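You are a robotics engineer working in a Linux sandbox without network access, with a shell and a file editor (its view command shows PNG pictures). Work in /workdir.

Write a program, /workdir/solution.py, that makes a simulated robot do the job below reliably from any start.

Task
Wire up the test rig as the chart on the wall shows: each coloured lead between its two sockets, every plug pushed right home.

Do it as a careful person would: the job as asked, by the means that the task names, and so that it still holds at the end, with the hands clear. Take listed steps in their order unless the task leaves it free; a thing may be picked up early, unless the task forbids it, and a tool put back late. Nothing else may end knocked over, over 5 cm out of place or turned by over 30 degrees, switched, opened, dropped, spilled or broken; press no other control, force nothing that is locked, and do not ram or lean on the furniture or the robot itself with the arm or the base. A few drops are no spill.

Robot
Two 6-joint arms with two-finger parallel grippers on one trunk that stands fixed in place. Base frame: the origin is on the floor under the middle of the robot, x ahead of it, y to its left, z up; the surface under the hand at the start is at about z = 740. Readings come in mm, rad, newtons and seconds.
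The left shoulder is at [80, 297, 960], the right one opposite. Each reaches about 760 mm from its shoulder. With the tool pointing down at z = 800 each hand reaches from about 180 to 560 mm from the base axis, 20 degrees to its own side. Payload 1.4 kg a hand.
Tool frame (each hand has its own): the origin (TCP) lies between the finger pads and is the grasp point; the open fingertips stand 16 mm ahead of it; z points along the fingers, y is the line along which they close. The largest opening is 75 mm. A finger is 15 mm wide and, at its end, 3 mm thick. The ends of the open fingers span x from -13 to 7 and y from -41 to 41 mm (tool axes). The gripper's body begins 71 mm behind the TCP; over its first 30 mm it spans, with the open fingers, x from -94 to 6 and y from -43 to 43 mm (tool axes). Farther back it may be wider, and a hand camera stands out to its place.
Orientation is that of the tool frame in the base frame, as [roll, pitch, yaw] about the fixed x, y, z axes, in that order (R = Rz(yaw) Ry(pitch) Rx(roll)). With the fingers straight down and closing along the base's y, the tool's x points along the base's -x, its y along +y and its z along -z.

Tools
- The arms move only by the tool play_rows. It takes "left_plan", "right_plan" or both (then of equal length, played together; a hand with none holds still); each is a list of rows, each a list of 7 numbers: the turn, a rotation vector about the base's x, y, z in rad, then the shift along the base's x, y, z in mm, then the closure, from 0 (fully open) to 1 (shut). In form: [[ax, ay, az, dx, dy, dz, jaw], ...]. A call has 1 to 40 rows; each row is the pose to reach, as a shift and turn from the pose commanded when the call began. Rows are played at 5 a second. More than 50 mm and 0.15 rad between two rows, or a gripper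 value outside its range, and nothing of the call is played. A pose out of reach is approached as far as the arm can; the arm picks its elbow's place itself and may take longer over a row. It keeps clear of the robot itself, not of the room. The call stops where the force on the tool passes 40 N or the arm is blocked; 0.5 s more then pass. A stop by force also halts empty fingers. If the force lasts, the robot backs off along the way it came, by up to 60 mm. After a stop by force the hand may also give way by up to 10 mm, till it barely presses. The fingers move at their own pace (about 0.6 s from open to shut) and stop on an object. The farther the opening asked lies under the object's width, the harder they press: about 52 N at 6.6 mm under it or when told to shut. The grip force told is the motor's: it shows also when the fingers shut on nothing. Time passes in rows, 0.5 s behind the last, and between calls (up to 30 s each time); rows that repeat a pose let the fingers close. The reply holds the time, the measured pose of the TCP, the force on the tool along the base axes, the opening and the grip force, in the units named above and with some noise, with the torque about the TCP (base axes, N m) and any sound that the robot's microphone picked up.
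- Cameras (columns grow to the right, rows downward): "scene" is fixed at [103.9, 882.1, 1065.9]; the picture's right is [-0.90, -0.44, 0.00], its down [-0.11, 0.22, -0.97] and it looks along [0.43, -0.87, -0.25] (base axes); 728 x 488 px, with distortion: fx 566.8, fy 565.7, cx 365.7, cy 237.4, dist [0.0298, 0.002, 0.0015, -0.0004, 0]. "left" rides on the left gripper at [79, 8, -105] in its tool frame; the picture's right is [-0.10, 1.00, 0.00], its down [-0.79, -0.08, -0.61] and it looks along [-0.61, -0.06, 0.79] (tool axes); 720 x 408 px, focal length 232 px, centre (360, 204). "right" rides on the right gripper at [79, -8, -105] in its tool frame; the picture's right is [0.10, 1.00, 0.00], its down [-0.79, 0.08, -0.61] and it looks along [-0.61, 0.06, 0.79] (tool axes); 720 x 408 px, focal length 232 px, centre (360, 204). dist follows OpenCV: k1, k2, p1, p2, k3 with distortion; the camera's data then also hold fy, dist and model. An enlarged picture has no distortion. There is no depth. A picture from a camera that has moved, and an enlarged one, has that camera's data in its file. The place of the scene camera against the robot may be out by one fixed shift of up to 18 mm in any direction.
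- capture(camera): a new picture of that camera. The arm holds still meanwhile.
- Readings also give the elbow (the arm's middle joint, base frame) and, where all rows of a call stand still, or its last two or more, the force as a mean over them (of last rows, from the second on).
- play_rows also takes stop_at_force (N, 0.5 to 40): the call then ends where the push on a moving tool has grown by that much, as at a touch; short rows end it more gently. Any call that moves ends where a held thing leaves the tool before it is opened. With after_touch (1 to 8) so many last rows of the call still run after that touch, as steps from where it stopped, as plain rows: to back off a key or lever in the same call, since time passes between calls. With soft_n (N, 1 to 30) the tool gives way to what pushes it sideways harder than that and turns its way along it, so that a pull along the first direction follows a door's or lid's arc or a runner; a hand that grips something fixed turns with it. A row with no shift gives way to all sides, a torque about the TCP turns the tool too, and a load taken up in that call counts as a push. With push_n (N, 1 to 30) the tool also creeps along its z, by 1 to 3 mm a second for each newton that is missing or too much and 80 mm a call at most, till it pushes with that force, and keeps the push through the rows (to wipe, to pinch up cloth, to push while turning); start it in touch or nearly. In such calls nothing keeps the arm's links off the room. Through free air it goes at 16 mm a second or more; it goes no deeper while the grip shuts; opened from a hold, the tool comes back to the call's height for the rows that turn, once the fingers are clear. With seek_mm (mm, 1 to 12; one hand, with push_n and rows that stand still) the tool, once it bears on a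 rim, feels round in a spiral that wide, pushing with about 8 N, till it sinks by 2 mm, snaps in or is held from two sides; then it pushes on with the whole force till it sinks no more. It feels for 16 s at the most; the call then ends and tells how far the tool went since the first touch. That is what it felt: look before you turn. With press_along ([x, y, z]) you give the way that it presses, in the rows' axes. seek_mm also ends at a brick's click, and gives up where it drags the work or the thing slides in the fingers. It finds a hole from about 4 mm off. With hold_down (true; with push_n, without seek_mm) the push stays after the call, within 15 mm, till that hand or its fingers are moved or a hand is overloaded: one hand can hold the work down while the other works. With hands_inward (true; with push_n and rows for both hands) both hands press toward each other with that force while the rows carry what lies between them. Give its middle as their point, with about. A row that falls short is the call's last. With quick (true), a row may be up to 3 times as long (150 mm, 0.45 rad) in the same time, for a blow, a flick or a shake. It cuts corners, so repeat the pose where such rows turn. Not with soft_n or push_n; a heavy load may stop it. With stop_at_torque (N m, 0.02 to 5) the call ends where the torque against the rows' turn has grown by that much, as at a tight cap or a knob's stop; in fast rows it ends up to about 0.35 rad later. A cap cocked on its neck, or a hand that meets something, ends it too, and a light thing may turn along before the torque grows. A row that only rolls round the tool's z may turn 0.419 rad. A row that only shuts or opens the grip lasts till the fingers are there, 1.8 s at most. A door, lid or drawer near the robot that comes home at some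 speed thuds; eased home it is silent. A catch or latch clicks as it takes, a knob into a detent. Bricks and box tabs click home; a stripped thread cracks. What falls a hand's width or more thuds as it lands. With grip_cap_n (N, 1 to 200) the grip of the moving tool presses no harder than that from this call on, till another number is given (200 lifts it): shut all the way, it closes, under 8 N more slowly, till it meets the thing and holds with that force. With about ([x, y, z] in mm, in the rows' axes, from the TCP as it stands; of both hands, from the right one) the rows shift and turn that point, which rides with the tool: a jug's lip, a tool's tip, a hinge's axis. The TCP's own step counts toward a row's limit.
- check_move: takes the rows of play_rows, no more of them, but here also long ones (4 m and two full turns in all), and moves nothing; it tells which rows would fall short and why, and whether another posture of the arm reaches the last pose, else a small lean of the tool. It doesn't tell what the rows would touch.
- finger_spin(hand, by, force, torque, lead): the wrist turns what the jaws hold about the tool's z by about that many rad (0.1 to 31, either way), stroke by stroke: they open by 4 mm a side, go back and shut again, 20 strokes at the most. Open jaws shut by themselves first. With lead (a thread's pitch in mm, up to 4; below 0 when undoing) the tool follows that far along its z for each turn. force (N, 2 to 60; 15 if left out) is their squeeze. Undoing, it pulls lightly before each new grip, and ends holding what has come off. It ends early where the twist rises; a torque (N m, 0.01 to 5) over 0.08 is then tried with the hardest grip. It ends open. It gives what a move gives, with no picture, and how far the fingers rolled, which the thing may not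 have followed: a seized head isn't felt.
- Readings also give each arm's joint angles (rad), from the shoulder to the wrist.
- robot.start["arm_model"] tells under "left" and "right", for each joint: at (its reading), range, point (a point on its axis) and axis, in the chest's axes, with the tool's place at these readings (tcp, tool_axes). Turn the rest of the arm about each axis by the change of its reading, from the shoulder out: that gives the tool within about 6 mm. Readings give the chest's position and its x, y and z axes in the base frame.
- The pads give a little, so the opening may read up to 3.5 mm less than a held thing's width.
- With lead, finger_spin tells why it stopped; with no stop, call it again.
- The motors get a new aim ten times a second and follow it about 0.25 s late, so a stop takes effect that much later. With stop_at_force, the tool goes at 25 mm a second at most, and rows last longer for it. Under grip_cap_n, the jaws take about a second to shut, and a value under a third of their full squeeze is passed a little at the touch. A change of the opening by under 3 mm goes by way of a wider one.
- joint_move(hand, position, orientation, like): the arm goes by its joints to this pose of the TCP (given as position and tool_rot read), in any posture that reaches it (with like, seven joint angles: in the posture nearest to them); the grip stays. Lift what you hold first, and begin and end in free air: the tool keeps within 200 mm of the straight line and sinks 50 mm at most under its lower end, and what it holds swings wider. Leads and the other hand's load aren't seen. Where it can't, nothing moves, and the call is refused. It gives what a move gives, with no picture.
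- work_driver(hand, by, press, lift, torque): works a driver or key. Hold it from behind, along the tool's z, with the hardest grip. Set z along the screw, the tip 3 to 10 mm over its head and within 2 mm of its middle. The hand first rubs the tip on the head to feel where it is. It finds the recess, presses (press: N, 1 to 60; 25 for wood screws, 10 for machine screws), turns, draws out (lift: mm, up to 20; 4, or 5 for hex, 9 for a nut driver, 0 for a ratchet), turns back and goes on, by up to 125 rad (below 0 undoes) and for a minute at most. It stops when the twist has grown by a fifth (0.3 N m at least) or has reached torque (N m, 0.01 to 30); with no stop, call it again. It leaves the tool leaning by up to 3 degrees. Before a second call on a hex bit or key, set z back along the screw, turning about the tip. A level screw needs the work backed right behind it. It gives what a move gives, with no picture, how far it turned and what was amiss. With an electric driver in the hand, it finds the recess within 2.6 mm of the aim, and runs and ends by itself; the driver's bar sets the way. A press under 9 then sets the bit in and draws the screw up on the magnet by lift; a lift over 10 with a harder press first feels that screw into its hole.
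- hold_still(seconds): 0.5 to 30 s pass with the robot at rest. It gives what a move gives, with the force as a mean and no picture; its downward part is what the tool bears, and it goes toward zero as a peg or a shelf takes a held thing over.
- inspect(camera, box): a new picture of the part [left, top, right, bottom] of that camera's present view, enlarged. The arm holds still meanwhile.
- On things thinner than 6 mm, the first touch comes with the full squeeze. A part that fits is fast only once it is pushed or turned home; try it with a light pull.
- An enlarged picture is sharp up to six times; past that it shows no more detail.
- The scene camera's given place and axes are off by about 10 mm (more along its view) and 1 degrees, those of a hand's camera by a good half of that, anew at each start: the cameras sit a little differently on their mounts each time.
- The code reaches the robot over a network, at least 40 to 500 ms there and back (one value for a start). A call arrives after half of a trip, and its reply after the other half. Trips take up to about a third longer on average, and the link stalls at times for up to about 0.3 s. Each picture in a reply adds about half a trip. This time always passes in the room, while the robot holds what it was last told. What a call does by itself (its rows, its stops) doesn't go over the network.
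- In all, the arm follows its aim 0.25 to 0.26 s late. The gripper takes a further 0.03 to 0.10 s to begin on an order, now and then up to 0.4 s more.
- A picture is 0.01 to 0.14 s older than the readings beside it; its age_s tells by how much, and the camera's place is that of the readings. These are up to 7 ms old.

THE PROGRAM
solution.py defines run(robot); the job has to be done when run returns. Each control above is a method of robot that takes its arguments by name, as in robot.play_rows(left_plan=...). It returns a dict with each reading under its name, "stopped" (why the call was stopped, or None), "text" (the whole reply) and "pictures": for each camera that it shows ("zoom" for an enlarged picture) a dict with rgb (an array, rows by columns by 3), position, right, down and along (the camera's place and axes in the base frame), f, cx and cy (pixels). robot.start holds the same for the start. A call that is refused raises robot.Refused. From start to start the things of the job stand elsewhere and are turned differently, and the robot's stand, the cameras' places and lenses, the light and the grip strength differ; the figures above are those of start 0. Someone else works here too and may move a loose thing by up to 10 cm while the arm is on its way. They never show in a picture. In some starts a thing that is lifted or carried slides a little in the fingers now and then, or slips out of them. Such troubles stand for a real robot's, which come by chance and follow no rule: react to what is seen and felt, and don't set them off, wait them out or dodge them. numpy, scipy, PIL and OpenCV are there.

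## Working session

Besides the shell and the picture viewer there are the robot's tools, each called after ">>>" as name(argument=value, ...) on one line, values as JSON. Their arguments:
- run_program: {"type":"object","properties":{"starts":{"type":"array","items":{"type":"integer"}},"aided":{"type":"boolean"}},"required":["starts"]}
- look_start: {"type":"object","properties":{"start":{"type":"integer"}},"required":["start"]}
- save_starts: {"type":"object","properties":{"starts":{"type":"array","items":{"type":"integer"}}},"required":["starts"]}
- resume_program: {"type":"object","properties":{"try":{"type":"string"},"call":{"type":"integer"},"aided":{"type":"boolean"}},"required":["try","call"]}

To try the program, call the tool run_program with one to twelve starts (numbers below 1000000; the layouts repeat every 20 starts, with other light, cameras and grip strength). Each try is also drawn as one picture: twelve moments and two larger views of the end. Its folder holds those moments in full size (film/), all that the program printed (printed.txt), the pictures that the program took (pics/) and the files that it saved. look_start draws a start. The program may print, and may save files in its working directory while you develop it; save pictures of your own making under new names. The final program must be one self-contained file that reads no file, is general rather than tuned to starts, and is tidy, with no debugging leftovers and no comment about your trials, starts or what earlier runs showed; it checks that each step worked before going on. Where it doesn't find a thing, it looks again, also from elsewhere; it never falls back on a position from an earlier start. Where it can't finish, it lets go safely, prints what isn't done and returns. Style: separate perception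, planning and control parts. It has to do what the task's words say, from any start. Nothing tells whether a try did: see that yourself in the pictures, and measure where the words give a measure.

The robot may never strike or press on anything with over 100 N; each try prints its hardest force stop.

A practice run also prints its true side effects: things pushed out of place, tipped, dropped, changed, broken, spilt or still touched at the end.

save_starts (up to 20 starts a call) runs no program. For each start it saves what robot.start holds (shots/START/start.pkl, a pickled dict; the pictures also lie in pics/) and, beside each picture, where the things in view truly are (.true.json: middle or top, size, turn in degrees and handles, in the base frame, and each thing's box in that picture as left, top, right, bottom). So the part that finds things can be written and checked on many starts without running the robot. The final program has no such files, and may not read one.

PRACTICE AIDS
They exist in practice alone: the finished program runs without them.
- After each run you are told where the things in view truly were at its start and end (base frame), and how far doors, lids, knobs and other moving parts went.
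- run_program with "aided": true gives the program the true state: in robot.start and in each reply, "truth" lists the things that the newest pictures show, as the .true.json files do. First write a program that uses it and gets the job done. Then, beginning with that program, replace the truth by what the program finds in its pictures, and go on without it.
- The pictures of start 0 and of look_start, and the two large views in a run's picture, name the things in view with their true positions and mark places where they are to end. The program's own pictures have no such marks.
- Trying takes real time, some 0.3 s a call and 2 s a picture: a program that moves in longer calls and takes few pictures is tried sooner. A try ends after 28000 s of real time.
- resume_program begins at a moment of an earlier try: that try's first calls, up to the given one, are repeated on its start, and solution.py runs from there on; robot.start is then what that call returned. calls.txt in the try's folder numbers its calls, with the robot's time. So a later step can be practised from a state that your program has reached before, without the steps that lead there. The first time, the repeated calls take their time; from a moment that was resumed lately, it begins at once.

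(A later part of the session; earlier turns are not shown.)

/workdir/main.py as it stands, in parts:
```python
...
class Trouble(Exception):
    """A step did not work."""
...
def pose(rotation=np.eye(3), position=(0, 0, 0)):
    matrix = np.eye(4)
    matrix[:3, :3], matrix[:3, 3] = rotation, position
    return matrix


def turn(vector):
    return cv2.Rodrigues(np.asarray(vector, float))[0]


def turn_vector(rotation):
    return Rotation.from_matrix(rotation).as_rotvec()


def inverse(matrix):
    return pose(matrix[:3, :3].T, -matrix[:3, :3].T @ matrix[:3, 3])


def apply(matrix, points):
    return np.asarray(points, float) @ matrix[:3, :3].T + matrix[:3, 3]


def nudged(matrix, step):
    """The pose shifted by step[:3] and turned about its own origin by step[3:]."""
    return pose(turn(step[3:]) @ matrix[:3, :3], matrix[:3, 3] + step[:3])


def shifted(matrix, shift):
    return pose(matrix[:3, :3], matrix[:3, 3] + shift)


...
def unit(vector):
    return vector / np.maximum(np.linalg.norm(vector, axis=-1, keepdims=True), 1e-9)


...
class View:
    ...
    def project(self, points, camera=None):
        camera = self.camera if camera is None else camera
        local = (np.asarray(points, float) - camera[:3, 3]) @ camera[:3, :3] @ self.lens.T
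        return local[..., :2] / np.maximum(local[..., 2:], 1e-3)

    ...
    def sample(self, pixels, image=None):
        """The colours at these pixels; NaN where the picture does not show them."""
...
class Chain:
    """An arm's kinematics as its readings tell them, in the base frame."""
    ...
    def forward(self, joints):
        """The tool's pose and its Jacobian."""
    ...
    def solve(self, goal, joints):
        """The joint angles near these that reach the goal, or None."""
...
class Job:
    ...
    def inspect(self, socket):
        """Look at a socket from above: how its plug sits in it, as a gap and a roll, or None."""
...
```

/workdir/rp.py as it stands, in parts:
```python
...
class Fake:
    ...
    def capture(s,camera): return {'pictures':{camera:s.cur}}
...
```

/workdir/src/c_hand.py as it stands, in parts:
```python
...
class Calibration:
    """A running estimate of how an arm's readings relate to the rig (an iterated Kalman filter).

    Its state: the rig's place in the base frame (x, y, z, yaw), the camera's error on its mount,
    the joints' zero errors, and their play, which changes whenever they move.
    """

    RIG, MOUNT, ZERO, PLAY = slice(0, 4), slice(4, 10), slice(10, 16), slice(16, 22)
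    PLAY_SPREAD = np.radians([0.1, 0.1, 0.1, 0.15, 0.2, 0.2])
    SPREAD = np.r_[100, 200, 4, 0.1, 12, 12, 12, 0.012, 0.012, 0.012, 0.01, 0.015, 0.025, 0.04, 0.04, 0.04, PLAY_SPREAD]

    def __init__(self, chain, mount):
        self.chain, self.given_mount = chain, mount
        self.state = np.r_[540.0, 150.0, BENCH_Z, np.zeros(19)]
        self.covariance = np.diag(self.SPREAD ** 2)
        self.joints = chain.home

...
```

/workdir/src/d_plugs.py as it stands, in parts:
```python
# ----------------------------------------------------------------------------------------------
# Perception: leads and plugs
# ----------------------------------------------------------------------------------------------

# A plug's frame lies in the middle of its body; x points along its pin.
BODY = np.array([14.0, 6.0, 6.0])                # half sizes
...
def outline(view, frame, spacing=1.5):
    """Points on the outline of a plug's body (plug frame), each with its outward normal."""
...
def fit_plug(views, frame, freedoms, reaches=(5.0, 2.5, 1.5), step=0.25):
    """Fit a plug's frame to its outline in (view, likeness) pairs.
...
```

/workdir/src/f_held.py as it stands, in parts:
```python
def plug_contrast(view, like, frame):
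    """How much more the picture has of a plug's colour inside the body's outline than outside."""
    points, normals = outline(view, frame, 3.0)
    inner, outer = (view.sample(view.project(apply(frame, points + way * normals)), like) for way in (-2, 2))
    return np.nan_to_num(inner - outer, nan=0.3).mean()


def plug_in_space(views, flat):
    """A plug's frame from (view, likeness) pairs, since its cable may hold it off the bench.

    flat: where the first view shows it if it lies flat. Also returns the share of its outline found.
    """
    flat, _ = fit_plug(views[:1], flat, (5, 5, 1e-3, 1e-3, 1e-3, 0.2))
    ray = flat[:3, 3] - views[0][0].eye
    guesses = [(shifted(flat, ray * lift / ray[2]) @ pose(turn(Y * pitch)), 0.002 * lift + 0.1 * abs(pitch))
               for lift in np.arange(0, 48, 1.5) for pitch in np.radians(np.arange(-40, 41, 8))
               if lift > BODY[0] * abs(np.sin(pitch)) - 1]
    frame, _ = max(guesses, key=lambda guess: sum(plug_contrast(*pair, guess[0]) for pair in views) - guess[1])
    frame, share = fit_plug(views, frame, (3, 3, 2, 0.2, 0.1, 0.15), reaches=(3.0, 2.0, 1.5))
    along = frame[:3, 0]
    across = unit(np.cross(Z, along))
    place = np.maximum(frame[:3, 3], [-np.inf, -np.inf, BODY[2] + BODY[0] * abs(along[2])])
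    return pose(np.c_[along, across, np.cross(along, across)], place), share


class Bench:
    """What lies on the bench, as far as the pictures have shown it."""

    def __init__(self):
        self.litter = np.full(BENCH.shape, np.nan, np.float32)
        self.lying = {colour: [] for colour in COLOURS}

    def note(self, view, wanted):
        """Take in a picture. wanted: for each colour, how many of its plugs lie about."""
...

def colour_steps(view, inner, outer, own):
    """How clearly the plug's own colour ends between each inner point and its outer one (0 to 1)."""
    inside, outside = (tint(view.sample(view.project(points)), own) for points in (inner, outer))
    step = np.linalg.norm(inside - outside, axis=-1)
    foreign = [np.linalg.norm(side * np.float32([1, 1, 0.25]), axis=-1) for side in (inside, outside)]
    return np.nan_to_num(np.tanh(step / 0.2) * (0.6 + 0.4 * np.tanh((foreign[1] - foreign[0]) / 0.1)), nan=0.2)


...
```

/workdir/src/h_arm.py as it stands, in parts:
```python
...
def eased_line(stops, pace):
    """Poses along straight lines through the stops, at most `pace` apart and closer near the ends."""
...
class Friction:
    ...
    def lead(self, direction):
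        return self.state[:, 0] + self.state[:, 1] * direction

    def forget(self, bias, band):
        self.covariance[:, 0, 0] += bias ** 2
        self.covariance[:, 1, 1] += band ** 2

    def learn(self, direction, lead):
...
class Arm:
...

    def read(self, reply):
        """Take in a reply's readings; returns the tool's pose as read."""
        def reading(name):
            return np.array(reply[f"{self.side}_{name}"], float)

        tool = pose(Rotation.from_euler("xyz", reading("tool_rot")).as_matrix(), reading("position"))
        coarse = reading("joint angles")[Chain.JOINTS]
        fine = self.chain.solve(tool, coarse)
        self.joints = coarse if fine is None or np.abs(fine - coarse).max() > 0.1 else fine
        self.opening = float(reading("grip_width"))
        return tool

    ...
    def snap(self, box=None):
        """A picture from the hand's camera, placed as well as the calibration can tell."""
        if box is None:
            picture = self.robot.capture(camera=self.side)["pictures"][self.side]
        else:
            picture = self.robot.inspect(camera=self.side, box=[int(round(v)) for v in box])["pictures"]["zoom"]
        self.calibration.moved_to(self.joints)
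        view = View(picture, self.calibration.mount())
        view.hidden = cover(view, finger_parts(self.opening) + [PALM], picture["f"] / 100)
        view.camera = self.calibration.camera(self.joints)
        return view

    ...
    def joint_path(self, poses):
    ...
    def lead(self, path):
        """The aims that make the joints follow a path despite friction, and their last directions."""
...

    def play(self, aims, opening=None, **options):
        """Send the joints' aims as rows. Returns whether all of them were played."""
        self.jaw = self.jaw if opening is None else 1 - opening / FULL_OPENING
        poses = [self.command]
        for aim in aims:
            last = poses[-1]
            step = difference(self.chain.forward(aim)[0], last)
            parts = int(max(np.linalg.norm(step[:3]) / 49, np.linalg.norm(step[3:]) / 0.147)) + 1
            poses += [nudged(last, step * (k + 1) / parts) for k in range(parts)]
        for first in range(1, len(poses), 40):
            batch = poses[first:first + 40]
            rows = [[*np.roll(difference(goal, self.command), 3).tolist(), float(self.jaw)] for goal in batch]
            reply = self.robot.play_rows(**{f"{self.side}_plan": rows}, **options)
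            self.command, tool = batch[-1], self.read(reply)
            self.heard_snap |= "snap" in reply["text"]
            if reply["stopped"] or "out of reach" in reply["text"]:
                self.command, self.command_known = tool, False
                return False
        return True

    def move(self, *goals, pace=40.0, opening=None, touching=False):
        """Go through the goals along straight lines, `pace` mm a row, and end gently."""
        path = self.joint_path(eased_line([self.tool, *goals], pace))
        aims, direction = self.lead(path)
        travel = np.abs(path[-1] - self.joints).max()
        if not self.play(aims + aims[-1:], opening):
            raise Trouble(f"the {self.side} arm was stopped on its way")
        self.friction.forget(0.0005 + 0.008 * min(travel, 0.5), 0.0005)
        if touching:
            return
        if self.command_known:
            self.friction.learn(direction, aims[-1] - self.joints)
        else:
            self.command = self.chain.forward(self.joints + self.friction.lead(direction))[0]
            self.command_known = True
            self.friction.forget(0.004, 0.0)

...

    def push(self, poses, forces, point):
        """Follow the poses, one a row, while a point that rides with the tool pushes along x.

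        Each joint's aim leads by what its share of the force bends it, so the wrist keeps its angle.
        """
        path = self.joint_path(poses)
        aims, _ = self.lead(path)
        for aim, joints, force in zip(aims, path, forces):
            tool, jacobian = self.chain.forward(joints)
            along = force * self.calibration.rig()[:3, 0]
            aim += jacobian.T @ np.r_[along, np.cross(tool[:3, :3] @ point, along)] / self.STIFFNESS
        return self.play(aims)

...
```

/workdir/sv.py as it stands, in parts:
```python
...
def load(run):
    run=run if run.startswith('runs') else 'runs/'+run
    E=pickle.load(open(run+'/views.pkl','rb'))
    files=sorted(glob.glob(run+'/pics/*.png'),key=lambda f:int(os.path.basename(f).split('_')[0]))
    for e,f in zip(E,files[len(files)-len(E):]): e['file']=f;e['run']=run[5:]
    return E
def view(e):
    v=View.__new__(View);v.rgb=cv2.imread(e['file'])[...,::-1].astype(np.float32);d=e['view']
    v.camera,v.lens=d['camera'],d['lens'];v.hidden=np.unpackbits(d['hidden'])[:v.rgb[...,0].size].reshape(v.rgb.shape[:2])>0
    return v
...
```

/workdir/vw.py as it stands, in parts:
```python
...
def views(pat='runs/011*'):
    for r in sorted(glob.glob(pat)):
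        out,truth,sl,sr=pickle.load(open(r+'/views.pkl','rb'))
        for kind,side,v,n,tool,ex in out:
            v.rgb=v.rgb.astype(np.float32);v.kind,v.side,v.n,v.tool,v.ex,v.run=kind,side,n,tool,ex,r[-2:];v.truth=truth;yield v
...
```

```bash
cd /workdir; cat an9.py; cat devlib.py; cat sv.py; cat vw.py; ls runs; ls runs/013* | head -30
```

```text
import pickle,sys,numpy as np
from main import *
np.set_printoptions(precision=2,suppress=True,linewidth=200)
run='runs/'+sys.argv[1];side=sys.argv[2];L=pickle.load(open(run+'/log.pkl','rb'));ch=Chain(L[0]['r'],side)
def tool(r): return pose(Rotation.from_euler('xyz',r[side+'_tool_rot']).as_matrix(),r[side+'_position'])
cmd=tool(L[0]['r']);q=ch.solve(cmd,ch.home)
for e in L[1:int(sys.argv[4])+1]:
    p=e['kw'].get(side+'_plan')
    if not p: continue
    cmd=nudged(cmd,np.roll(p[-1][:6],3));q1=ch.solve(tool(e['r']),q)
    if e['r']['stopped']: cmd=tool(e['r'])
    if e['n']>=int(sys.argv[3]): print(e['n'],len(p),'dq',np.degrees(q1-q),'lead',np.degrees(ch.solve(cmd,q1)-q1))
    q=q1
import numpy as np, pickle, time
from scipy.spatial.transform import Rotation as Rot
np.set_printoptions(precision=2,suppress=True,linewidth=200)
DOWN=np.diag([-1.,1,-1])
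def ori(yaw,tilt,roll=0):
    return (Rot.from_euler('z',yaw,degrees=True)*Rot.from_euler('x',roll,degrees=True)*Rot.from_euler('y',-tilt,degrees=True)).as_matrix()@DOWN
class Log:
    """wraps robot, logs all replies (without pixels)"""
    def __init__(s,robot):
        s.r=robot; s.start=robot.start; s.Refused=robot.Refused; s.n=0; s.log=[s.strip('start',{},robot.start)]; s.last=dict(robot.start)
    def strip(s,name,kw,r):
        d={k:v for k,v in r.items() if k!='pictures'}
        d['pictures']={c:{a:b for a,b in p.items() if a!='rgb'} for c,p in r.get('pictures',{}).items()}
        return dict(n=s.n,name=name,kw=kw,r=d)
    def __getattr__(s,name):
        f=getattr(s.r,name)
        def g(**kw):
            s.n+=1
            r=f(**kw); s.log.append(s.strip(name,kw,r)); s.last.update({k:v for k,v in r.items() if k!='pictures'}); return r
        return g
    def save(s): pickle.dump(s.log,open('log.pkl','wb'))
class Arm:
    def __init__(s,robot,h):
        s.robot=robot;s.h=h;s.jaw=0.
        s.cp,s.cR=s.p,s.R
    @property
    def p(s): return np.array(s.robot.last[s.h+'_position'])
    @property
    def R(s): return Rot.from_euler('xyz',s.robot.last[s.h+'_tool_rot']).as_matrix()
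    @property
    def F(s): return np.array(s.robot.last[s.h+'_contact_force'])
    def rel(s,d,w=(0,0,0),jaw=None,step=35,hold=0,n=None,**kw):
        d=np.array(d,float);w=np.array(w,float)
        if jaw is not None: s.jaw=jaw
        if n is None: n=int(max(1,np.ceil(np.linalg.norm(d)/step),np.ceil(np.linalg.norm(w)/.11)))
        rows=[[*map(float,w*i/n),*map(float,d*i/n),s.jaw] for i in range(1,n+1)]
        rows+=[rows[-1]]*hold
        r=s.robot.play_rows(**{s.h+'_plan':rows},**kw)
        s.cp=s.cp+d;s.cR=Rot.from_rotvec(w).as_matrix()@s.cR
        if r['stopped']: print('stopped',r['stopped'])
        return r
    def cmd(s,p,R,**kw):
        return s.rel(np.array(p)-s.cp,Rot.from_matrix(R@s.cR.T).as_rotvec(),**kw)
    def go(s,p,R,**kw):
        return s.rel(np.array(p)-s.p,Rot.from_matrix(R@s.R.T).as_rotvec(),**kw)
    def err(s): return s.p-s.cp, np.degrees(Rot.from_matrix(s.R@s.cR.T).as_rotvec())
def both(L,Rr,pl,pr,hold=2):
    D=[(np.array(p,float)-a.cp,Rot.from_matrix(R@a.cR.T).as_rotvec()) for a,(p,R) in ((L,pl),(Rr,pr))]
    n=int(max(max(np.ceil(np.linalg.norm(d)/45),np.ceil(np.linalg.norm(w)/.14),1) for d,w in D))
    pl_={}
    for a,(d,w) in zip((L,Rr),D):
        rows=[[*map(float,w*i/n),*map(float,d*i/n),a.jaw] for i in range(1,n+1)]
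        pl_[a.h+'_plan']=rows+[rows[-1]]*hold
        a.cp=a.cp+d;a.cR=Rot.from_rotvec(w).as_matrix()@a.cR
    r=L.robot.play_rows(**pl_)
    if r['stopped']: print('stopped',r['stopped'])

def keep(name,robot,*objs):
    """pickle objs (arms, panel, ...) without the robot"""
    import io
    class P(pickle.Pickler):
        def persistent_id(s,o): return 'robot' if o is robot else None
    with open(name+'.ck','wb') as f: P(f).dump(objs)
    print('CHECKPOINT',name,'call',robot.n)
def restore(path,robot):
    class U(pickle.Unpickler):
        def persistent_load(s,i): return robot
    return U(open(path,'rb')).load()
"""sv.py RUN COLS SCALE calls... -> v/m.png ; load(run) -> entries with rebuilt Views"""
import sys,glob,os,pickle,cv2,numpy as np
from main import *
from vw import grid
np.set_printoptions(precision=1,suppress=True,linewidth=200)
def load(run):
    run=run if run.startswith('runs') else 'runs/'+run
    E=pickle.load(open(run+'/views.pkl','rb'))
    files=sorted(glob.glob(run+'/pics/*.png'),key=lambda f:int(os.path.basename(f).split('_')[0]))
    for e,f in zip(E,files[len(files)-len(E):]): e['file']=f;e['run']=run[5:]
    return E
def view(e):
    v=View.__new__(View);v.rgb=cv2.imread(e['file'])[...,::-1].astype(np.float32);d=e['view']
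    v.camera,v.lens=d['camera'],d['lens'];v.hidden=np.unpackbits(d['hidden'])[:v.rgb[...,0].size].reshape(v.rgb.shape[:2])>0
    return v
def label(im,t):
    im=np.ascontiguousarray(im);cv2.putText(im,t,(4,14),0,.5,(0,0,0),3);cv2.putText(im,t,(4,14),0,.5,(255,255,0),1);return im
if __name__=='__main__':
    E=load(sys.argv[1]);want=[]
    for a in sys.argv[4:]:
        lo,_,hi=a.partition('-');want+=[e for e in E if int(lo)<=e['n']<=int(hi or lo)]
    grid([label(view(e).rgb[::-1,::-1][(60 if not e['zoom'] else 0):],'%d %s'%(e['n'],'/'.join(e['stack'][1:-1]))) for e in want],int(sys.argv[2]),'v/m.png',float(sys.argv[3]))
import pickle,glob,cv2,numpy as np
from main import *
def views(pat='runs/011*'):
    for r in sorted(glob.glob(pat)):
        out,truth,sl,sr=pickle.load(open(r+'/views.pkl','rb'))
        for kind,side,v,n,tool,ex in out:
            v.rgb=v.rgb.astype(np.float32);v.kind,v.side,v.n,v.tool,v.ex,v.run=kind,side,n,tool,ex,r[-2:];v.truth=truth;yield v
def grid(ims,cols,out='v/m.png',scale=1):
    h=max(i.shape[0] for i in ims);w=max(i.shape[1] for i in ims);rows=-(-len(ims)//cols)
    M=np.zeros((rows*h,cols*w,3),np.uint8)
    for k,i in enumerate(ims):
        i=np.nan_to_num(i);i=np.dstack([i]*3) if i.ndim==2 else i
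        M[k//cols*h:k//cols*h+i.shape[0],k%cols*w:k%cols*w+i.shape[1]]=np.clip(i,0,255)
    cv2.imwrite(out,cv2.resize(M,None,fx=scale,fy=scale,interpolation=cv2.INTER_AREA)[...,::-1])
def load(f='views11.pkl'):
    V=pickle.load(open(f,'rb'))
    for v in V: v.rgb=v.rgb.astype(np.float32)
    return V
002_start0
003_start0
004_start1
004_start10
004_start12
004_start17
004_start18
004_start2
004_start3
004_start4
004_start5
004_start9
005_start0
005_start2
006_start0
007_start0
008_start0
009_start0
010_start0
010_start2
010_start3
011_start21
011_start23
011_start26
011_start27
011_start28
011_start31
011_start33
011_start34
012_start0
012_start3
013_start40
013_start43
013_start46
013_start49
runs/013_start40:
calls.txt
ck128.ck
ck261.ck
ck28.ck
ck332.ck
ck424.ck
ck514.ck
ck564.ck
ck630.ck
film
film.png
log.pkl
pics
printed.txt
solution.py
trace.txt
views.pkl

runs/013_start43:
calls.txt
ck1031.ck
ck1068.ck
ck1143.ck
ck144.ck
ck28.ck
ck380.ck
ck514.ck
ck626.ck
ck745.ck
```

```bash
cd /workdir; python3 -c "import matplotlib; print(matplotlib.__version__)"; grep -v LAID runs/013_start40/trace.txt | sed -n 1,200p | cut -c1-130 | awk '/INSERT|settle|push/' | sed -n 60,110p
```

```text
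400 640s  push 18 [7.8 1.6 0.3] -> [14.5  2.  -0.1] w 10.8 SNAP
417 663s  INSERT 7 roll -0 seen dz 0.3 pitch 0
420 667s   settle [2.5, 1.5, 0.4]
421 670s  push 8 [-3.9  0.2 -0.2] -> [ 7.4  0.9 -0.2] w 10.8 
422 674s  push 18 [ 7.4  0.9 -0.2] -> [13.8  1.1 -0.3] w 10.8 SNAP
441 699s  INSERT 8 roll 0 seen dz -0.6 pitch 0
445 704s   settle [1.5, 0.8, 2.4, 2.6]
446 707s  push 8 [-1.3  0.6  2.3] -> [ 0.9  1.1 -3.3] w 10.8 
451 713s   settle [2.7, 2.5, 1.3, 1.9]
452 716s  push 8 [-2.  -0.7  3.3] -> [ 0.3  0.7 -2.3] w 10.8 
456 720s   settle [1.1, 1.8, 0.7]
457 723s  push 8 [-3.3  2.2 -0. ] -> [ 0.6  2.1 -2.6] w 10.8 
461 730s  push 8 [-3.7 -2.3  0.9] -> [-0.2 -2.7 -2. ] w 10.8 
464 735s  push 8 [-4.  -0.4 -2.4] -> [ 0.2 -1.6 -3.3] w 10.8 
469 740s   settle [1.4, 1.1, 2.3, 1.4]
470 743s  push 8 [-3.9 -1.5  4.7] -> [ 0.1 -0.6  2.3] w 10.8 
475 749s   settle [1.5, 1.2, 1.4, 1.6]
476 752s  push 8 [-3.3 -1.8  1.3] -> [-0.2  0.  -2. ] w 10.8 
480 758s  push 8 [-4.   1.7  3. ] -> [-0.   0.9  1.2] w 10.8 
484 762s   settle [2.0, 0.8, 0.4]
485 765s  push 8 [-4.4 -1.9  3. ] -> [ 0.4 -0.5  1.6] w 10.8 
489 770s   settle [1.1, 0.9, 0.7]
490 772s  push 8 [-4.3  1.3 -1.7] -> [ 6.6  2.7 -0.9] w 10.8 
491 776s  push 18 [ 6.6  2.7 -0.9] -> [ 8.9  3.2 -1.3] w 10.8 
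492 780s  push 24 [ 8.9  3.2 -1.3] -> [12.7  3.1 -1. ] w 10.8 SNAP
508 802s  INSERT 12 roll 1 seen dz 0.2 pitch -0
511 808s  push 8 [-4.  -0.6  0.1] -> [8.4 1.9 0.1] w 10.8 
512 811s  push 18 [8.4 1.9 0.1] -> [14.3  2.1  0.3] w 10.8 SNAP
527 832s   settle [1.8, 3.0, 1.7, 2.1]
533 840s  INSERT 6 roll 1 seen dz -1.4 pitch -0
537 845s   settle [3.4, 0.9, 1.3, 0.9]
538 848s  push 8 [-3.5 -0.7  1. ] -> [ 7.4 -0.6 -0.8] w 10.8 
539 852s  push 18 [ 7.4 -0.6 -0.8] -> [10.7 -0.5 -1.1] w 10.8 
540 855s  push 24 [10.7 -0.5 -1.1] -> [14.3 -0.5 -0.8] w 10.8 SNAP
556 880s  INSERT 11 roll 1 seen dz -0.4 pitch 0
560 884s   settle [2.0, 1.5, 1.0, 0.9]
561 887s  push 8 [-3.6  0.8  0.8] -> [ 8.5  0.6 -0.7] w 10.8 
562 890s  push 18 [ 8.5  0.6 -0.7] -> [15.   1.2 -0.5] w 10.8 SNAP
581 919s  INSERT 14 roll 0 seen dz 0.0 pitch 2
583 924s  push 8 [-4.  -0.2  0.2] -> [ 9.1 -1.8 -0.4] w 10.8 
584 928s  push 18 [ 9.1 -1.8 -0.4] -> [15.4 -2.3 -0.3] w 10.8 SNAP
606 958s  INSERT 9 roll 29 seen dz 0.1 pitch -1
610 963s   settle [4.2, 1.0, 1.9, 1.7]
611 966s  push 8 [-4.3 -1.  -1.9] -> [3.1 1.5 0.2] w 10.8 
616 971s   settle [7.2, 1.2, 2.1, 0.9]
617 974s  push 8 [-3.4 -2.2  1.8] -> [1.4 0.9 2.6] w 10.8 
621 980s  push 8 [-4.4  0.8  1.5] -> [ 1.   2.9 -0.5] w 10.8 
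626 986s   settle [1.4, 1.3, 2.0, 4.7]
627 989s  push 8 [-2.5  0.7  4.4] -> [ 7.4 -1.6  0.1] w 10.8 
628 992s  push 18 [ 7.4 -1.6  0.1] -> [13.2 -1.6  0.3] w 10.8 SNAP
659 1026s   settle [1.6, 2.0, 1.3]Traceback (most recent call last):
  File "<string>", line 1, in <module>
    import matplotlib; print(matplotlib.__version__)
    ^^^^^^^^^^^^^^^^^
ModuleNotFoundError: No module named 'matplotlib'
```

```bash
cd /workdir; python3 an9.py 013_start40 right 436 480
```

```text
(no output)
```

```bash
cd /workdir; python3 an9.py 013_start40 left 436 492
```

```text
436 3 dq [ 0.04 -0.08  0.01  0.03 -0.06 -0.03] lead [ 0.04 -0.39  0.2   0.87 -0.1   1.2 ]
437 5 dq [ 0.26  2.63  0.46 -3.31 -0.01 -0.  ] lead [ 0.15  1.11  0.98  0.08 -0.82  0.4 ]
438 3 dq [-0.07  0.01 -0.11  0.09  0.08  0.08] lead [ 0.15 -0.52  0.37  0.8  -0.23  1.09]
439 13 dq [  2.3    0.89  -8.58  -3.13  -9.07 -20.11] lead [ 0.42  1.18  0.91 -0.06 -0.65  0.13]
442 4 dq [-0.41  1.81 -2.65  0.87 -0.62 -0.72] lead [-0.28  1.08 -1.03  1.79 -0.74  0.29]
443 2 dq [-0.36 -0.08 -0.12  0.15 -0.53  0.11] lead [-0.05 -1.66 -1.09  1.76 -0.3   1.85]
444 2 dq [ 0.22 -0.   -0.59  0.2   0.34  0.1 ] lead [ 0.47 -1.71 -0.55 -0.28  0.98  1.83]
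445 3 dq [-0.15 -0.07  0.18 -0.21  0.1  -0.13] lead [ 0.36 -1.67  1.43 -0.29  0.97  0.35]
446 11 dq [-0.22  1.4  -1.8   1.57 -0.25 -0.28] lead [-0.18  1.27 -1.06  1.13 -0.42  0.3 ]
447 3 dq [ 0.3  -0.49  1.42 -0.53  0.35  0.31] lead [ 0.38 -1.82  1.15 -0.26  0.73  1.73]
448 3 dq [ 0.05 -1.    0.97 -0.84 -0.18  0.11] lead [ 0.48 -1.78  0.95 -0.1  -0.32  1.79]
449 3 dq [-0.06 -0.   -0.26  0.58  0.33 -0.03] lead [ 0.25 -1.82 -0.97  1.44  0.7   0.28]
450 3 dq [ 0.02 -0.1  -0.48 -0.2  -0.25 -0.08] lead [ 0.51 -1.83 -0.65 -0.35 -0.39  0.3 ]
451 2 dq [ 0.1   0.09  0.   -0.28  0.14  0.22] lead [ 0.44 -0.51  1.39 -0.26 -0.6   1.63]
452 11 dq [-0.47  1.37 -2.    1.97 -0.64 -0.67] lead [-0.17  1.09 -1.01  0.62 -0.39  0.37]
453 3 dq [ 0.3  -0.51  1.34 -0.58  0.09  0.01] lead [ 0.34 -1.93  1.12 -0.15  0.65  1.81]
454 4 dq [-0.29 -0.78  1.44 -1.99  0.13  0.09] lead [ 0.01 -1.88  1.08  0.04  0.69  1.83]
455 2 dq [ 0.26 -0.05 -0.01  0.22  0.14  0.23] lead [ 0.3  -1.82 -1.04  1.65  0.61  1.73]
456 2 dq [-0.23  0.21 -0.56  0.25 -0.16 -0.02] lead [ 0.05  0.84 -0.7   1.41 -0.49  0.26]
457 11 dq [-0.22  1.17 -2.07  1.75 -0.24 -0.56] lead [-0.14  1.   -1.09  0.6  -0.46  0.4 ]
458 3 dq [ 0.21 -0.38  0.73 -0.18  0.2   0.11] lead [ 0.33 -2.11  1.58 -0.38  0.56  1.8 ]
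459 3 dq [ 0.19 -0.69  1.29 -1.63  0.12  0.82] lead [ 0.76 -1.88  0.98  0.15  0.97  1.77]
460 2 dq [ 0.52 -0.02 -0.17  0.09  0.55  0.13] lead [ 0.59 -1.85 -0.83  1.65  0.69  1.66]
461 11 dq [-0.31  1.2  -2.39  2.38 -0.59 -0.62] lead [-0.24  1.17 -1.1   0.41 -0.48  0.35]
462 3 dq [ 0.29 -0.49  0.78 -0.07  0.17  0.09] lead [ 0.51 -1.94  1.26 -0.22  0.69  1.75]
463 4 dq [-0.31 -0.35  1.82 -2.76  0.03  0.12] lead [-0.02 -1.98  1.09  0.11  0.74  1.76]
464 11 dq [-0.33  0.95 -2.35  2.31 -0.8  -0.51] lead [-0.2   1.28 -1.01  0.3  -0.04  0.46]
465 3 dq [ 0.36 -0.59  0.6   0.03  0.14  0.11] lead [ 0.44 -1.93  1.56 -0.39  0.72  1.77]
466 3 dq [-0.27 -1.32  1.04 -0.57  0.66  0.37] lead [ 0.17 -1.97  1.58 -0.53  0.74  1.84]
467 2 dq [ 0.29 -0.09  0.45 -0.3  -0.1   0.32] lead [ 0.52 -1.9   1.47 -0.66  0.2   1.58]
468 2 dq [-0.18  0.14  0.77 -1.3   0.16 -0.12] lead [0.15 0.73 0.8  0.32 0.71 0.12]
469 2 dq [ 0.22 -0.12 -0.8   1.02 -0.07 -0.04] lead [ 0.41 -1.85 -0.93  1.7  -0.54  0.04]
470 11 dq [-0.33  1.18 -2.38  2.32 -0.27 -0.69] lead [-0.19  1.16 -1.09  0.33 -0.56  0.3 ]
471 3 dq [ 0.25 -0.36  0.3  -0.03  0.1   0.09] lead [ 0.37 -2.12  1.68 -0.26  0.72  1.66]
472 3 dq [-0.14 -0.1   1.74 -2.45  0.44  0.47] lead [ 0.17 -1.96  1.5  -0.53  0.44  1.65]
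473 2 dq [ 0.22 -0.14  1.06 -1.24 -0.14  0.11] lead [ 0.3  -1.88  0.96  0.08 -0.76  1.59]
474 2 dq [-0.28  0.14 -0.25  0.34 -0.51 -0.09] lead [ 0.25  0.71 -1.14  1.89 -0.34  0.1 ]
475 2 dq [ 0.18 -0.12 -0.6   0.63  0.1   0.08] lead [ 0.36 -1.81 -0.79  1.51  0.88  1.59]
476 11 dq [-0.3   1.07 -1.54  1.22 -0.05 -0.86] lead [-0.07  1.22 -1.59  0.99 -0.31  0.53]
477 3 dq [ 0.29 -0.43  0.89 -0.31  0.38  0.17] lead [ 0.28 -1.99  1.3  -0.27  0.61  1.59]
478 3 dq [-0.26 -1.13  0.89 -0.59 -0.33  0.1 ] lead [ 0.11 -1.9   1.39 -0.46 -0.24  1.92]
479 2 dq [ 0.02 -0.04  0.37 -0.55  0.21  0.29] lead [ 0.04 -1.9   1.26 -0.18  0.81  1.94]
480 11 dq [-0.17  1.13 -2.47  2.43 -0.3  -0.39] lead [-0.32  1.1  -1.15  0.45 -0.34  0.32]
481 3 dq [ 0.23 -0.52  1.16 -0.58  0.15  0.28] lead [ 0.3  -1.95  1.18 -0.1   0.78  1.8 ]
482 3 dq [ 0.25 -0.44  1.25 -1.95  0.67  0.93] lead [ 0.51 -1.85  0.8   0.41  0.54  1.61]
483 3 dq [ 0.12  0.15 -0.6   0.87 -0.14 -0.32] lead [ 0.54  0.63 -0.81  1.48 -0.44  0.18]
484 2 dq [-0.03 -0.2   0.24 -0.24 -0.33 -0.06] lead [ 0.61 -1.78  0.87  0.13 -0.23  1.  ]
485 11 dq [-0.3   1.14 -2.42  2.25  0.03 -0.6 ] lead [ 0.01  1.12 -1.22  0.33 -0.4   0.44]
486 3 dq [ 0.32 -0.59  0.96 -0.47  0.08  0.06] lead [ 0.46 -1.81  1.04  0.13  0.74  1.84]
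487 3 dq [-0.31  0.16  1.89 -2.94 -0.1   0.27] lead [-0.09  0.58  0.94  0.02 -0.45  1.59]
488 2 dq [-0.2  -0.12 -0.01 -0.14 -0.1  -0.16] lead [-0.06 -1.72 -0.85  0.16 -0.42  0.15]
489 2 dq [ 0.08  0.02  0.1  -0.02 -0.09  0.08] lead [ 0.17  0.71 -0.05  1.6  -0.44  1.56]
490 11 dq [-0.72  1.41 -2.77  1.21 -0.48 -0.63] lead [ 0.1   0.87 -0.84  1.6  -0.2   0.35]
491 15 dq [-0.27  0.52 -1.52  1.71 -0.41 -0.41] lead [-0.09  1.18 -1.06  0.6  -0.18  0.31]
492 15 dq [-0.16  0.53 -1.05  0.49 -0.09 -0.13] lead [-0.1   0.85 -0.9   1.54 -0.42  0.11]
```

```bash
cd /workdir; cat > an10.py <<'E'
"""is the joints' play tied to their last direction?"""
import pickle,sys,numpy as np
from main import *
np.set_printoptions(precision=2,suppress=True,linewidth=200)
for run in sys.argv[1:]:
  run='runs/'+run;L=pickle.load(open(run+'/log.pkl','rb'));E=pickle.load(open(run+'/views.pkl','rb'))
  for side in('left','right'):
    ch=Chain(L[0]['r'],side)
    def tool(r): return pose(Rotation.from_euler('xyz',r[side+'_tool_rot']).as_matrix(),r[side+'_position'])
    cmd=tool(L[0]['r']);q=ch.solve(cmd,ch.home);Q={};slack=np.zeros(6)
    for e in L[1:]:
        p=e['kw'].get(side+'_plan')
        if p:
            q1=ch.solve(tool(e['r']),np.array(e['r'][side+'_joint angles'])[Chain.JOINTS])
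            slack=np.clip(slack+(q1-q)/0.004,-1,1);q=q1
        Q[e['n']]=(q,slack.copy())
    V=[e for e in E if e['side']==side and not e['zoom'] and e['stack'][-1]=='look' and e['stack'][-2] in('insert','inspect','examine') and e['n']>30 and e['view']['camera'][0,3]>-140]
    mount=V[-1]['mount'];rig=V[-1]['rig']
    def res(x,use):
        out=[]
        for e in V:
            q,s=Q[e['n']];cam=inverse(nudged(rig,np.r_[x[:3],0,0,x[3]]))@ch.forward(q+x[10:16]+use*x[16:22]*s)[0]@nudged(mount,x[4:10])
            c=e['view']['camera'];P=apply(inverse(c),[0,c[1,3],42.])
            out.append(np.r_[apply(cam,P)-[0,c[1,3],42.],100*turn_vector(cam[:3,:3]@c[:3,:3].T)])
        return np.array(out)
    for use in(0,1):
        r=least_squares(lambda x:np.r_[res(x,use).ravel(),x/np.r_[9,9,9,.1,3,3,3,.03,.03,.03,[.1]*12]],np.zeros(22),loss='soft_l1')
        print(run,side,len(V),'rms',np.sqrt((res(r.x,use)**2).mean(0)),'b',np.degrees(r.x[16:22]))
E
python3 an10.py 013_start40 013_start46 013_start43
```

```text
Traceback (most recent call last):
  File "/workdir/an10.py", line 18, in <module>
    mount=V[-1]['mount'];rig=V[-1]['rig']
          ~^^^^
IndexError: list index out of range
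```

```bash
cd /workdir; python3 - <<'E'
import pickle
E=pickle.load(open('runs/013_start40/views.pkl','rb'))
for e in E[20:34]: print(e['n'],e['side'],e['zoom'],e['stack'],e['view']['camera'][:3,3].round())
E
```

```text
54 left True ('next_lead', 'examine') [-159.  179.  204.]
56 left False ('next_lead', 'examine', 'look') [-206.  230.  116.]
57 left True ('next_lead', 'examine') [-206.  230.  116.]
68 left False ('next_lead', 'look_down', 'look') [-198.  249.  249.]
70 left False ('next_lead', 'examine', 'look_down', 'look') [-211.   68.  203.]
71 left True ('next_lead', 'examine') [-211.   68.  203.]
73 left False ('next_lead', 'examine', 'look') [-266.  102.  119.]
74 left True ('next_lead', 'examine') [-266.  102.  119.]
83 left False ('next_lead', 'insert', 'look') [-184.   78.   86.]
84 left True ('next_lead', 'insert') [-184.   78.   86.]
100 left False ('next_lead', 'examine', 'look_down', 'look') [-198.  104.  205.]
102 left False ('next_lead', 'examine', 'look_down', 'look') [-148.  155.  206.]
103 left True ('next_lead', 'examine') [-148.  155.  206.]
105 left False ('next_lead', 'examine', 'look') [-188.   71.  118.]
```

```bash
cd /workdir; sed -i "s/e\['stack'\]\[-2\] in('insert','inspect','examine') and e\['n'\]>30 and e\['view'\]\['camera'\]\[0,3\]>-140/e['n']>30 and e['view']['camera'][0,3]>-230 and e['view']['camera'][2,3]<215 and e['view']['camera'][1,3]>-400/" an10.py; python3 an10.py 013_start40 013_start46
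```

```text
runs/013_start40 left 52 rms [0.59 1.05 0.77 0.47 0.35 0.26] b [0. 0. 0. 0. 0. 0.]
runs/013_start40 left 52 rms [0.46 0.68 0.72 0.37 0.31 0.26] b [-0.14  0.02  0.01  0.01 -0.07  0.04]
runs/013_start40 right 12 rms [0.3  1.05 0.4  0.54 0.37 0.32] b [0. 0. 0. 0. 0. 0.]
runs/013_start40 right 12 rms [0.21 0.41 0.39 0.43 0.31 0.34] b [-0.25 -0.02 -0.07 -0.08 -0.2  -0.02]
runs/013_start46 left 49 rms [0.52 1.02 0.69 0.35 0.24 0.25] b [0. 0. 0. 0. 0. 0.]
runs/013_start46 left 49 rms [0.41 0.59 0.66 0.28 0.23 0.22] b [-0.15  0.02  0.   -0.01 -0.06  0.02]
runs/013_start46 right 14 rms [0.47 1.05 0.65 0.53 0.34 0.39] b [0. 0. 0. 0. 0. 0.]
runs/013_start46 right 14 rms [0.45 0.32 0.54 0.44 0.31 0.29] b [-0.2  -0.03 -0.03 -0.02 -0.12  0.11]
```

```bash
cd /workdir; mkdir -p bak/src2; cp src/*.py bak/src2/; python3 - <<'E'
import re
def sub(f,a,b):
    s=open(f).read();assert s.count(a)==1,(f,a,s.count(a));open(f,'w').write(s.replace(a,b))
h='src/h_arm.py'
s=open(h).read()
i=s.index('    def move(self');j=s.index('    def push(self')
s=s[:i]+'''    def follow(self, path, opening=None, touching=False):
        """Take the joints along a path, and learn their friction from where they come to rest."""
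        aims, direction = self.lead(path)
        travel = np.abs(path[-1] - self.joints).max()
        if not self.play(aims + aims[-1:], opening):
            raise Trouble(f"the {self.side} arm was stopped on its way")
        self.friction.forget(0.0005 + 0.008 * min(travel, 0.5), 0.0005)
        if touching:
            return
        if self.command_known:
            self.friction.learn(direction, aims[-1] - self.joints)
        else:
            self.command = self.chain.forward(self.joints + self.friction.lead(direction))[0]
            self.command_known = True
            self.friction.forget(0.004, 0.0)

    def move(self, *goals, pace=40.0, **options):
        """Go through the goals along straight lines, `pace` mm a row, and end gently."""
        self.follow(self.joint_path(eased_line([self.tool, *goals], pace)), **options)

    def approach(self, goal, way):
        """Come to a goal with a run-up along `way`.

        Each joint then bears on the same side of its friction and its play as when the hand goes on.
        """
        start, end = (self.joint_path([place])[0] for place in (shifted(goal, -8 * way), goal))
        run_up = np.sign(end - start) * np.maximum(np.abs(end - start), 0.012)
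        self.friction.forget(0.0015, 0.0005)
        self.follow([end - share * run_up for share in (0.7, 1, 1, 1, 0.8, 0.6, 0.4, 0.25, 0.1, 0)])

    def settle(self, goal, way, point, tolerance):
        """Approach a goal, and again until a point that rides with the tool is on the right line."""
        for _ in range(4):
            self.approach(goal, way)
            if np.linalg.norm(np.cross(apply(self.tool, point) - apply(goal, point), way)) < tolerance:
                break

'''+s[j:]
s=s.replace('''            reply = self.robot.play_rows(**{f"{self.side}_plan": rows}, **options)
''','''            reply = self.ask(self.robot.play_rows, **{f"{self.side}_plan": rows})
''').replace("def play(self, aims, opening=None, **options):","def play(self, aims, opening=None):")
s=s.replace('self.robot.capture(camera=self.side)','self.ask(self.robot.capture, camera=self.side)')
s=s.replace('''self.robot.inspect(camera=self.side, box=[int(round(v)) for v in box])["pictures"]["zoom"]''','''self.ask(self.robot.inspect, camera=self.side, box=[round(v) for v in box])["pictures"]["zoom"]''')
s=s.replace('''    def read(self, reply):''','''    def ask(self, control, **arguments):
        try:
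            return control(**arguments)
        except self.robot.Refused as refusal:
            raise Trouble(f"the robot refuses: {refusal}") from refusal

    def read(self, reply):''')
open(h,'w').write(s)
sub('src/c_hand.py','np.radians([0.1, 0.1, 0.1, 0.15, 0.2, 0.2])','np.radians([0.2, 0.1, 0.1, 0.15, 0.2, 0.2])')

f='src/f_held.py'
s=open(f).read()
i=s.index('def plug_contrast');j=s.index('class Bench');k=s.index('def colour_steps')
s='''def plug_contrast(view, like, frame):
    """How much more the picture has of a plug's colour inside the body's outline than outside."""
    points, normals = outline(view, frame, 3.0)
    inner, outer = (view.sample(view.project(apply(frame, points + way * normals)), like) for way in (-2, 2))
    return np.nan_to_num(inner - outer, nan=0.3).mean()


def plug_in_space(views, flat):
    """A plug's frame from two (view, likeness) pairs, since its cable may hold it off the bench.

    flat: where the first view shows it if it lies flat. Also returns the share of its outline found.
    """
    flat, _ = fit_plug(views[:1], flat, (5, 5, 1e-3, 1e-3, 1e-3, 0.2))
    ray = flat[:3, 3] - views[0][0].eye
    ray /= ray[2]
    guesses = [(shifted(flat, ray * lift) @ pose(turn(Y * dip)), 0.002 * abs(lift) + max(0.1 * dip, -0.4 * dip))
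               for lift in np.arange(-3, 48, 1.5) for dip in np.radians(np.arange(-40, 41, 8))
               if lift > BODY[0] * abs(np.sin(dip)) - 3.5]
    frame, _ = max(guesses, key=lambda guess: sum(plug_contrast(*pair, guess[0]) for pair in views) - guess[1])
    frame, share = fit_plug(views, frame, (3, 3, 2, 0.1, 0.05, 0.15), reaches=(3.0, 2.0, 1.5))
    along, place = frame[:3, 0], frame[:3, 3]
    if place[2] < BODY[2] + 2 and abs(along[2]) < 0.15:
        along = unit(along * [1, 1, 0])
    afloat = place[2] - BODY[2] - BODY[0] * abs(along[2])
    across = unit(np.cross(Z, along))
    return pose(np.c_[along, across, np.cross(along, across)], place - ray * afloat * (afloat < 2)), share


'''+s[j:k]+'''# ----------------------------------------------------------------------------------------------
# Perception: a plug in the hand or in its socket
# ----------------------------------------------------------------------------------------------

'''+s[k:]
open(f,'w').write(s)
E
mv src/e_chart.py src/f_chart.py; mv src/f_held.py src/e_held.py; cat src/f_chart.py; tail -3 src/e_held.py | cat -A | cut -c1-40; tail -3 src/d_plugs.py | cat -A | cut -c1-40;  tail -3 src/g_plan.py | cat -A | cut -c1-40
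```

```text
# ----------------------------------------------------------------------------------------------
# Perception: the chart
# ----------------------------------------------------------------------------------------------

WALL = front_sheet(320.0, -460.0, 500.0, 200.0, 1.0, x=140.0)
INK_HUES = {"red": 355.0, "orange": 24.0, "yellow": 50.0, "green": 140.0, "blue": 218.0}


def chart_dots(chart):
    """Row and column of the dots that stand for the sockets, in the rig's order, or None."""
    radius = np.hypot(*(np.indices((15, 15)) - 7))
    ring, disc = (radius > 5) & (radius < 7), radius < 3.5
    light = np.log(chart.mean(2) + 20)
    contrast = cv2.filter2D(np.nan_to_num(light, nan=np.nanmean(light)), -1, ring / ring.sum() - disc / disc.sum())
    near = cv2.dilate(np.minimum(contrast, 0.15), np.ones((5, 7)))
    box_numbers = [number for number, box in enumerate(BOXES.values()) for _ in box[3]]
    places = np.arange(len(SOCKETS)) + box_numbers
    best, dots = 0.0, None
    for pitch, slope in itertools.product(np.arange(21.0, 27.0, 0.15), np.arange(-0.04, 0.041, 0.005)):
        offsets = np.rint(np.outer(places * pitch, [slope, 1])).astype(int)
        offsets -= offsets.min(0)
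        rows, columns = near.shape - offsets.max(0)
        score = sum(near[r:r + rows, c:c + columns] for r, c in offsets)
        score += 0.1 * sum(contrast[r:r + rows, c:c + columns] for r, c in offsets)
        if score.max() > best:
            best, dots = score.max(), offsets + np.unravel_index(score.argmax(), score.shape)
    if dots is None or dots.min() < 12 or (near[tuple(dots.T)] > 0.08).sum() < len(dots) - 2:
        return None
    return np.array([dot - 3 + np.unravel_index(contrast[dot[0] - 3:dot[0] + 4, dot[1] - 3:dot[1] + 4].argmax(), (7, 7))
                     for dot in dots])


def ink(profile):
    """The colour of the wire in the middle of a profile across it, or None if there is none."""
    paper = np.median(np.r_[profile[:4], profile[-4:]], axis=0)
    wire = profile[len(profile) // 2 - 3:len(profile) // 2 + 4].mean(0) / paper
    if np.ptp(wire) > 0.1:
        hue = cv2.cvtColor(np.float32([[wire]]), cv2.COLOR_RGB2HSV)[0, 0, 0]
        return min(INK_HUES, key=lambda name: abs(wrap(np.radians(hue - INK_HUES[name]))))
    return "black" if wire.mean() < 0.72 else "white" if wire.mean() < 0.955 else None


def read_chart(view):
    """For each lead's colour, the numbers of its two sockets; None if the chart can't be read."""
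    chart = view.flatten(WALL)
    dots = chart_dots(chart) if np.isfinite(chart).any() else None
    if dots is None:
        return None
    wiring = {}
    for socket, (row, column) in enumerate(dots):
        patch = chart[row + 17:row + 22, column - 11:column + 12]
        if patch.shape[:2] != (5, 23) or np.isnan(patch).any():
            return None
        wiring.setdefault(ink(patch.mean(0)), []).append(socket)
    wiring.pop(None, None)
    return wiring if all(len(wiring.get(colour, ())) == 2 for colour in COLOURS) else None


    return gaps[i], rolls[k], scores[k, 
$
$
    return frame, share$
$
$
            if cost >= self.cost:$
                return$
        self.cost, self.order, self.move
```

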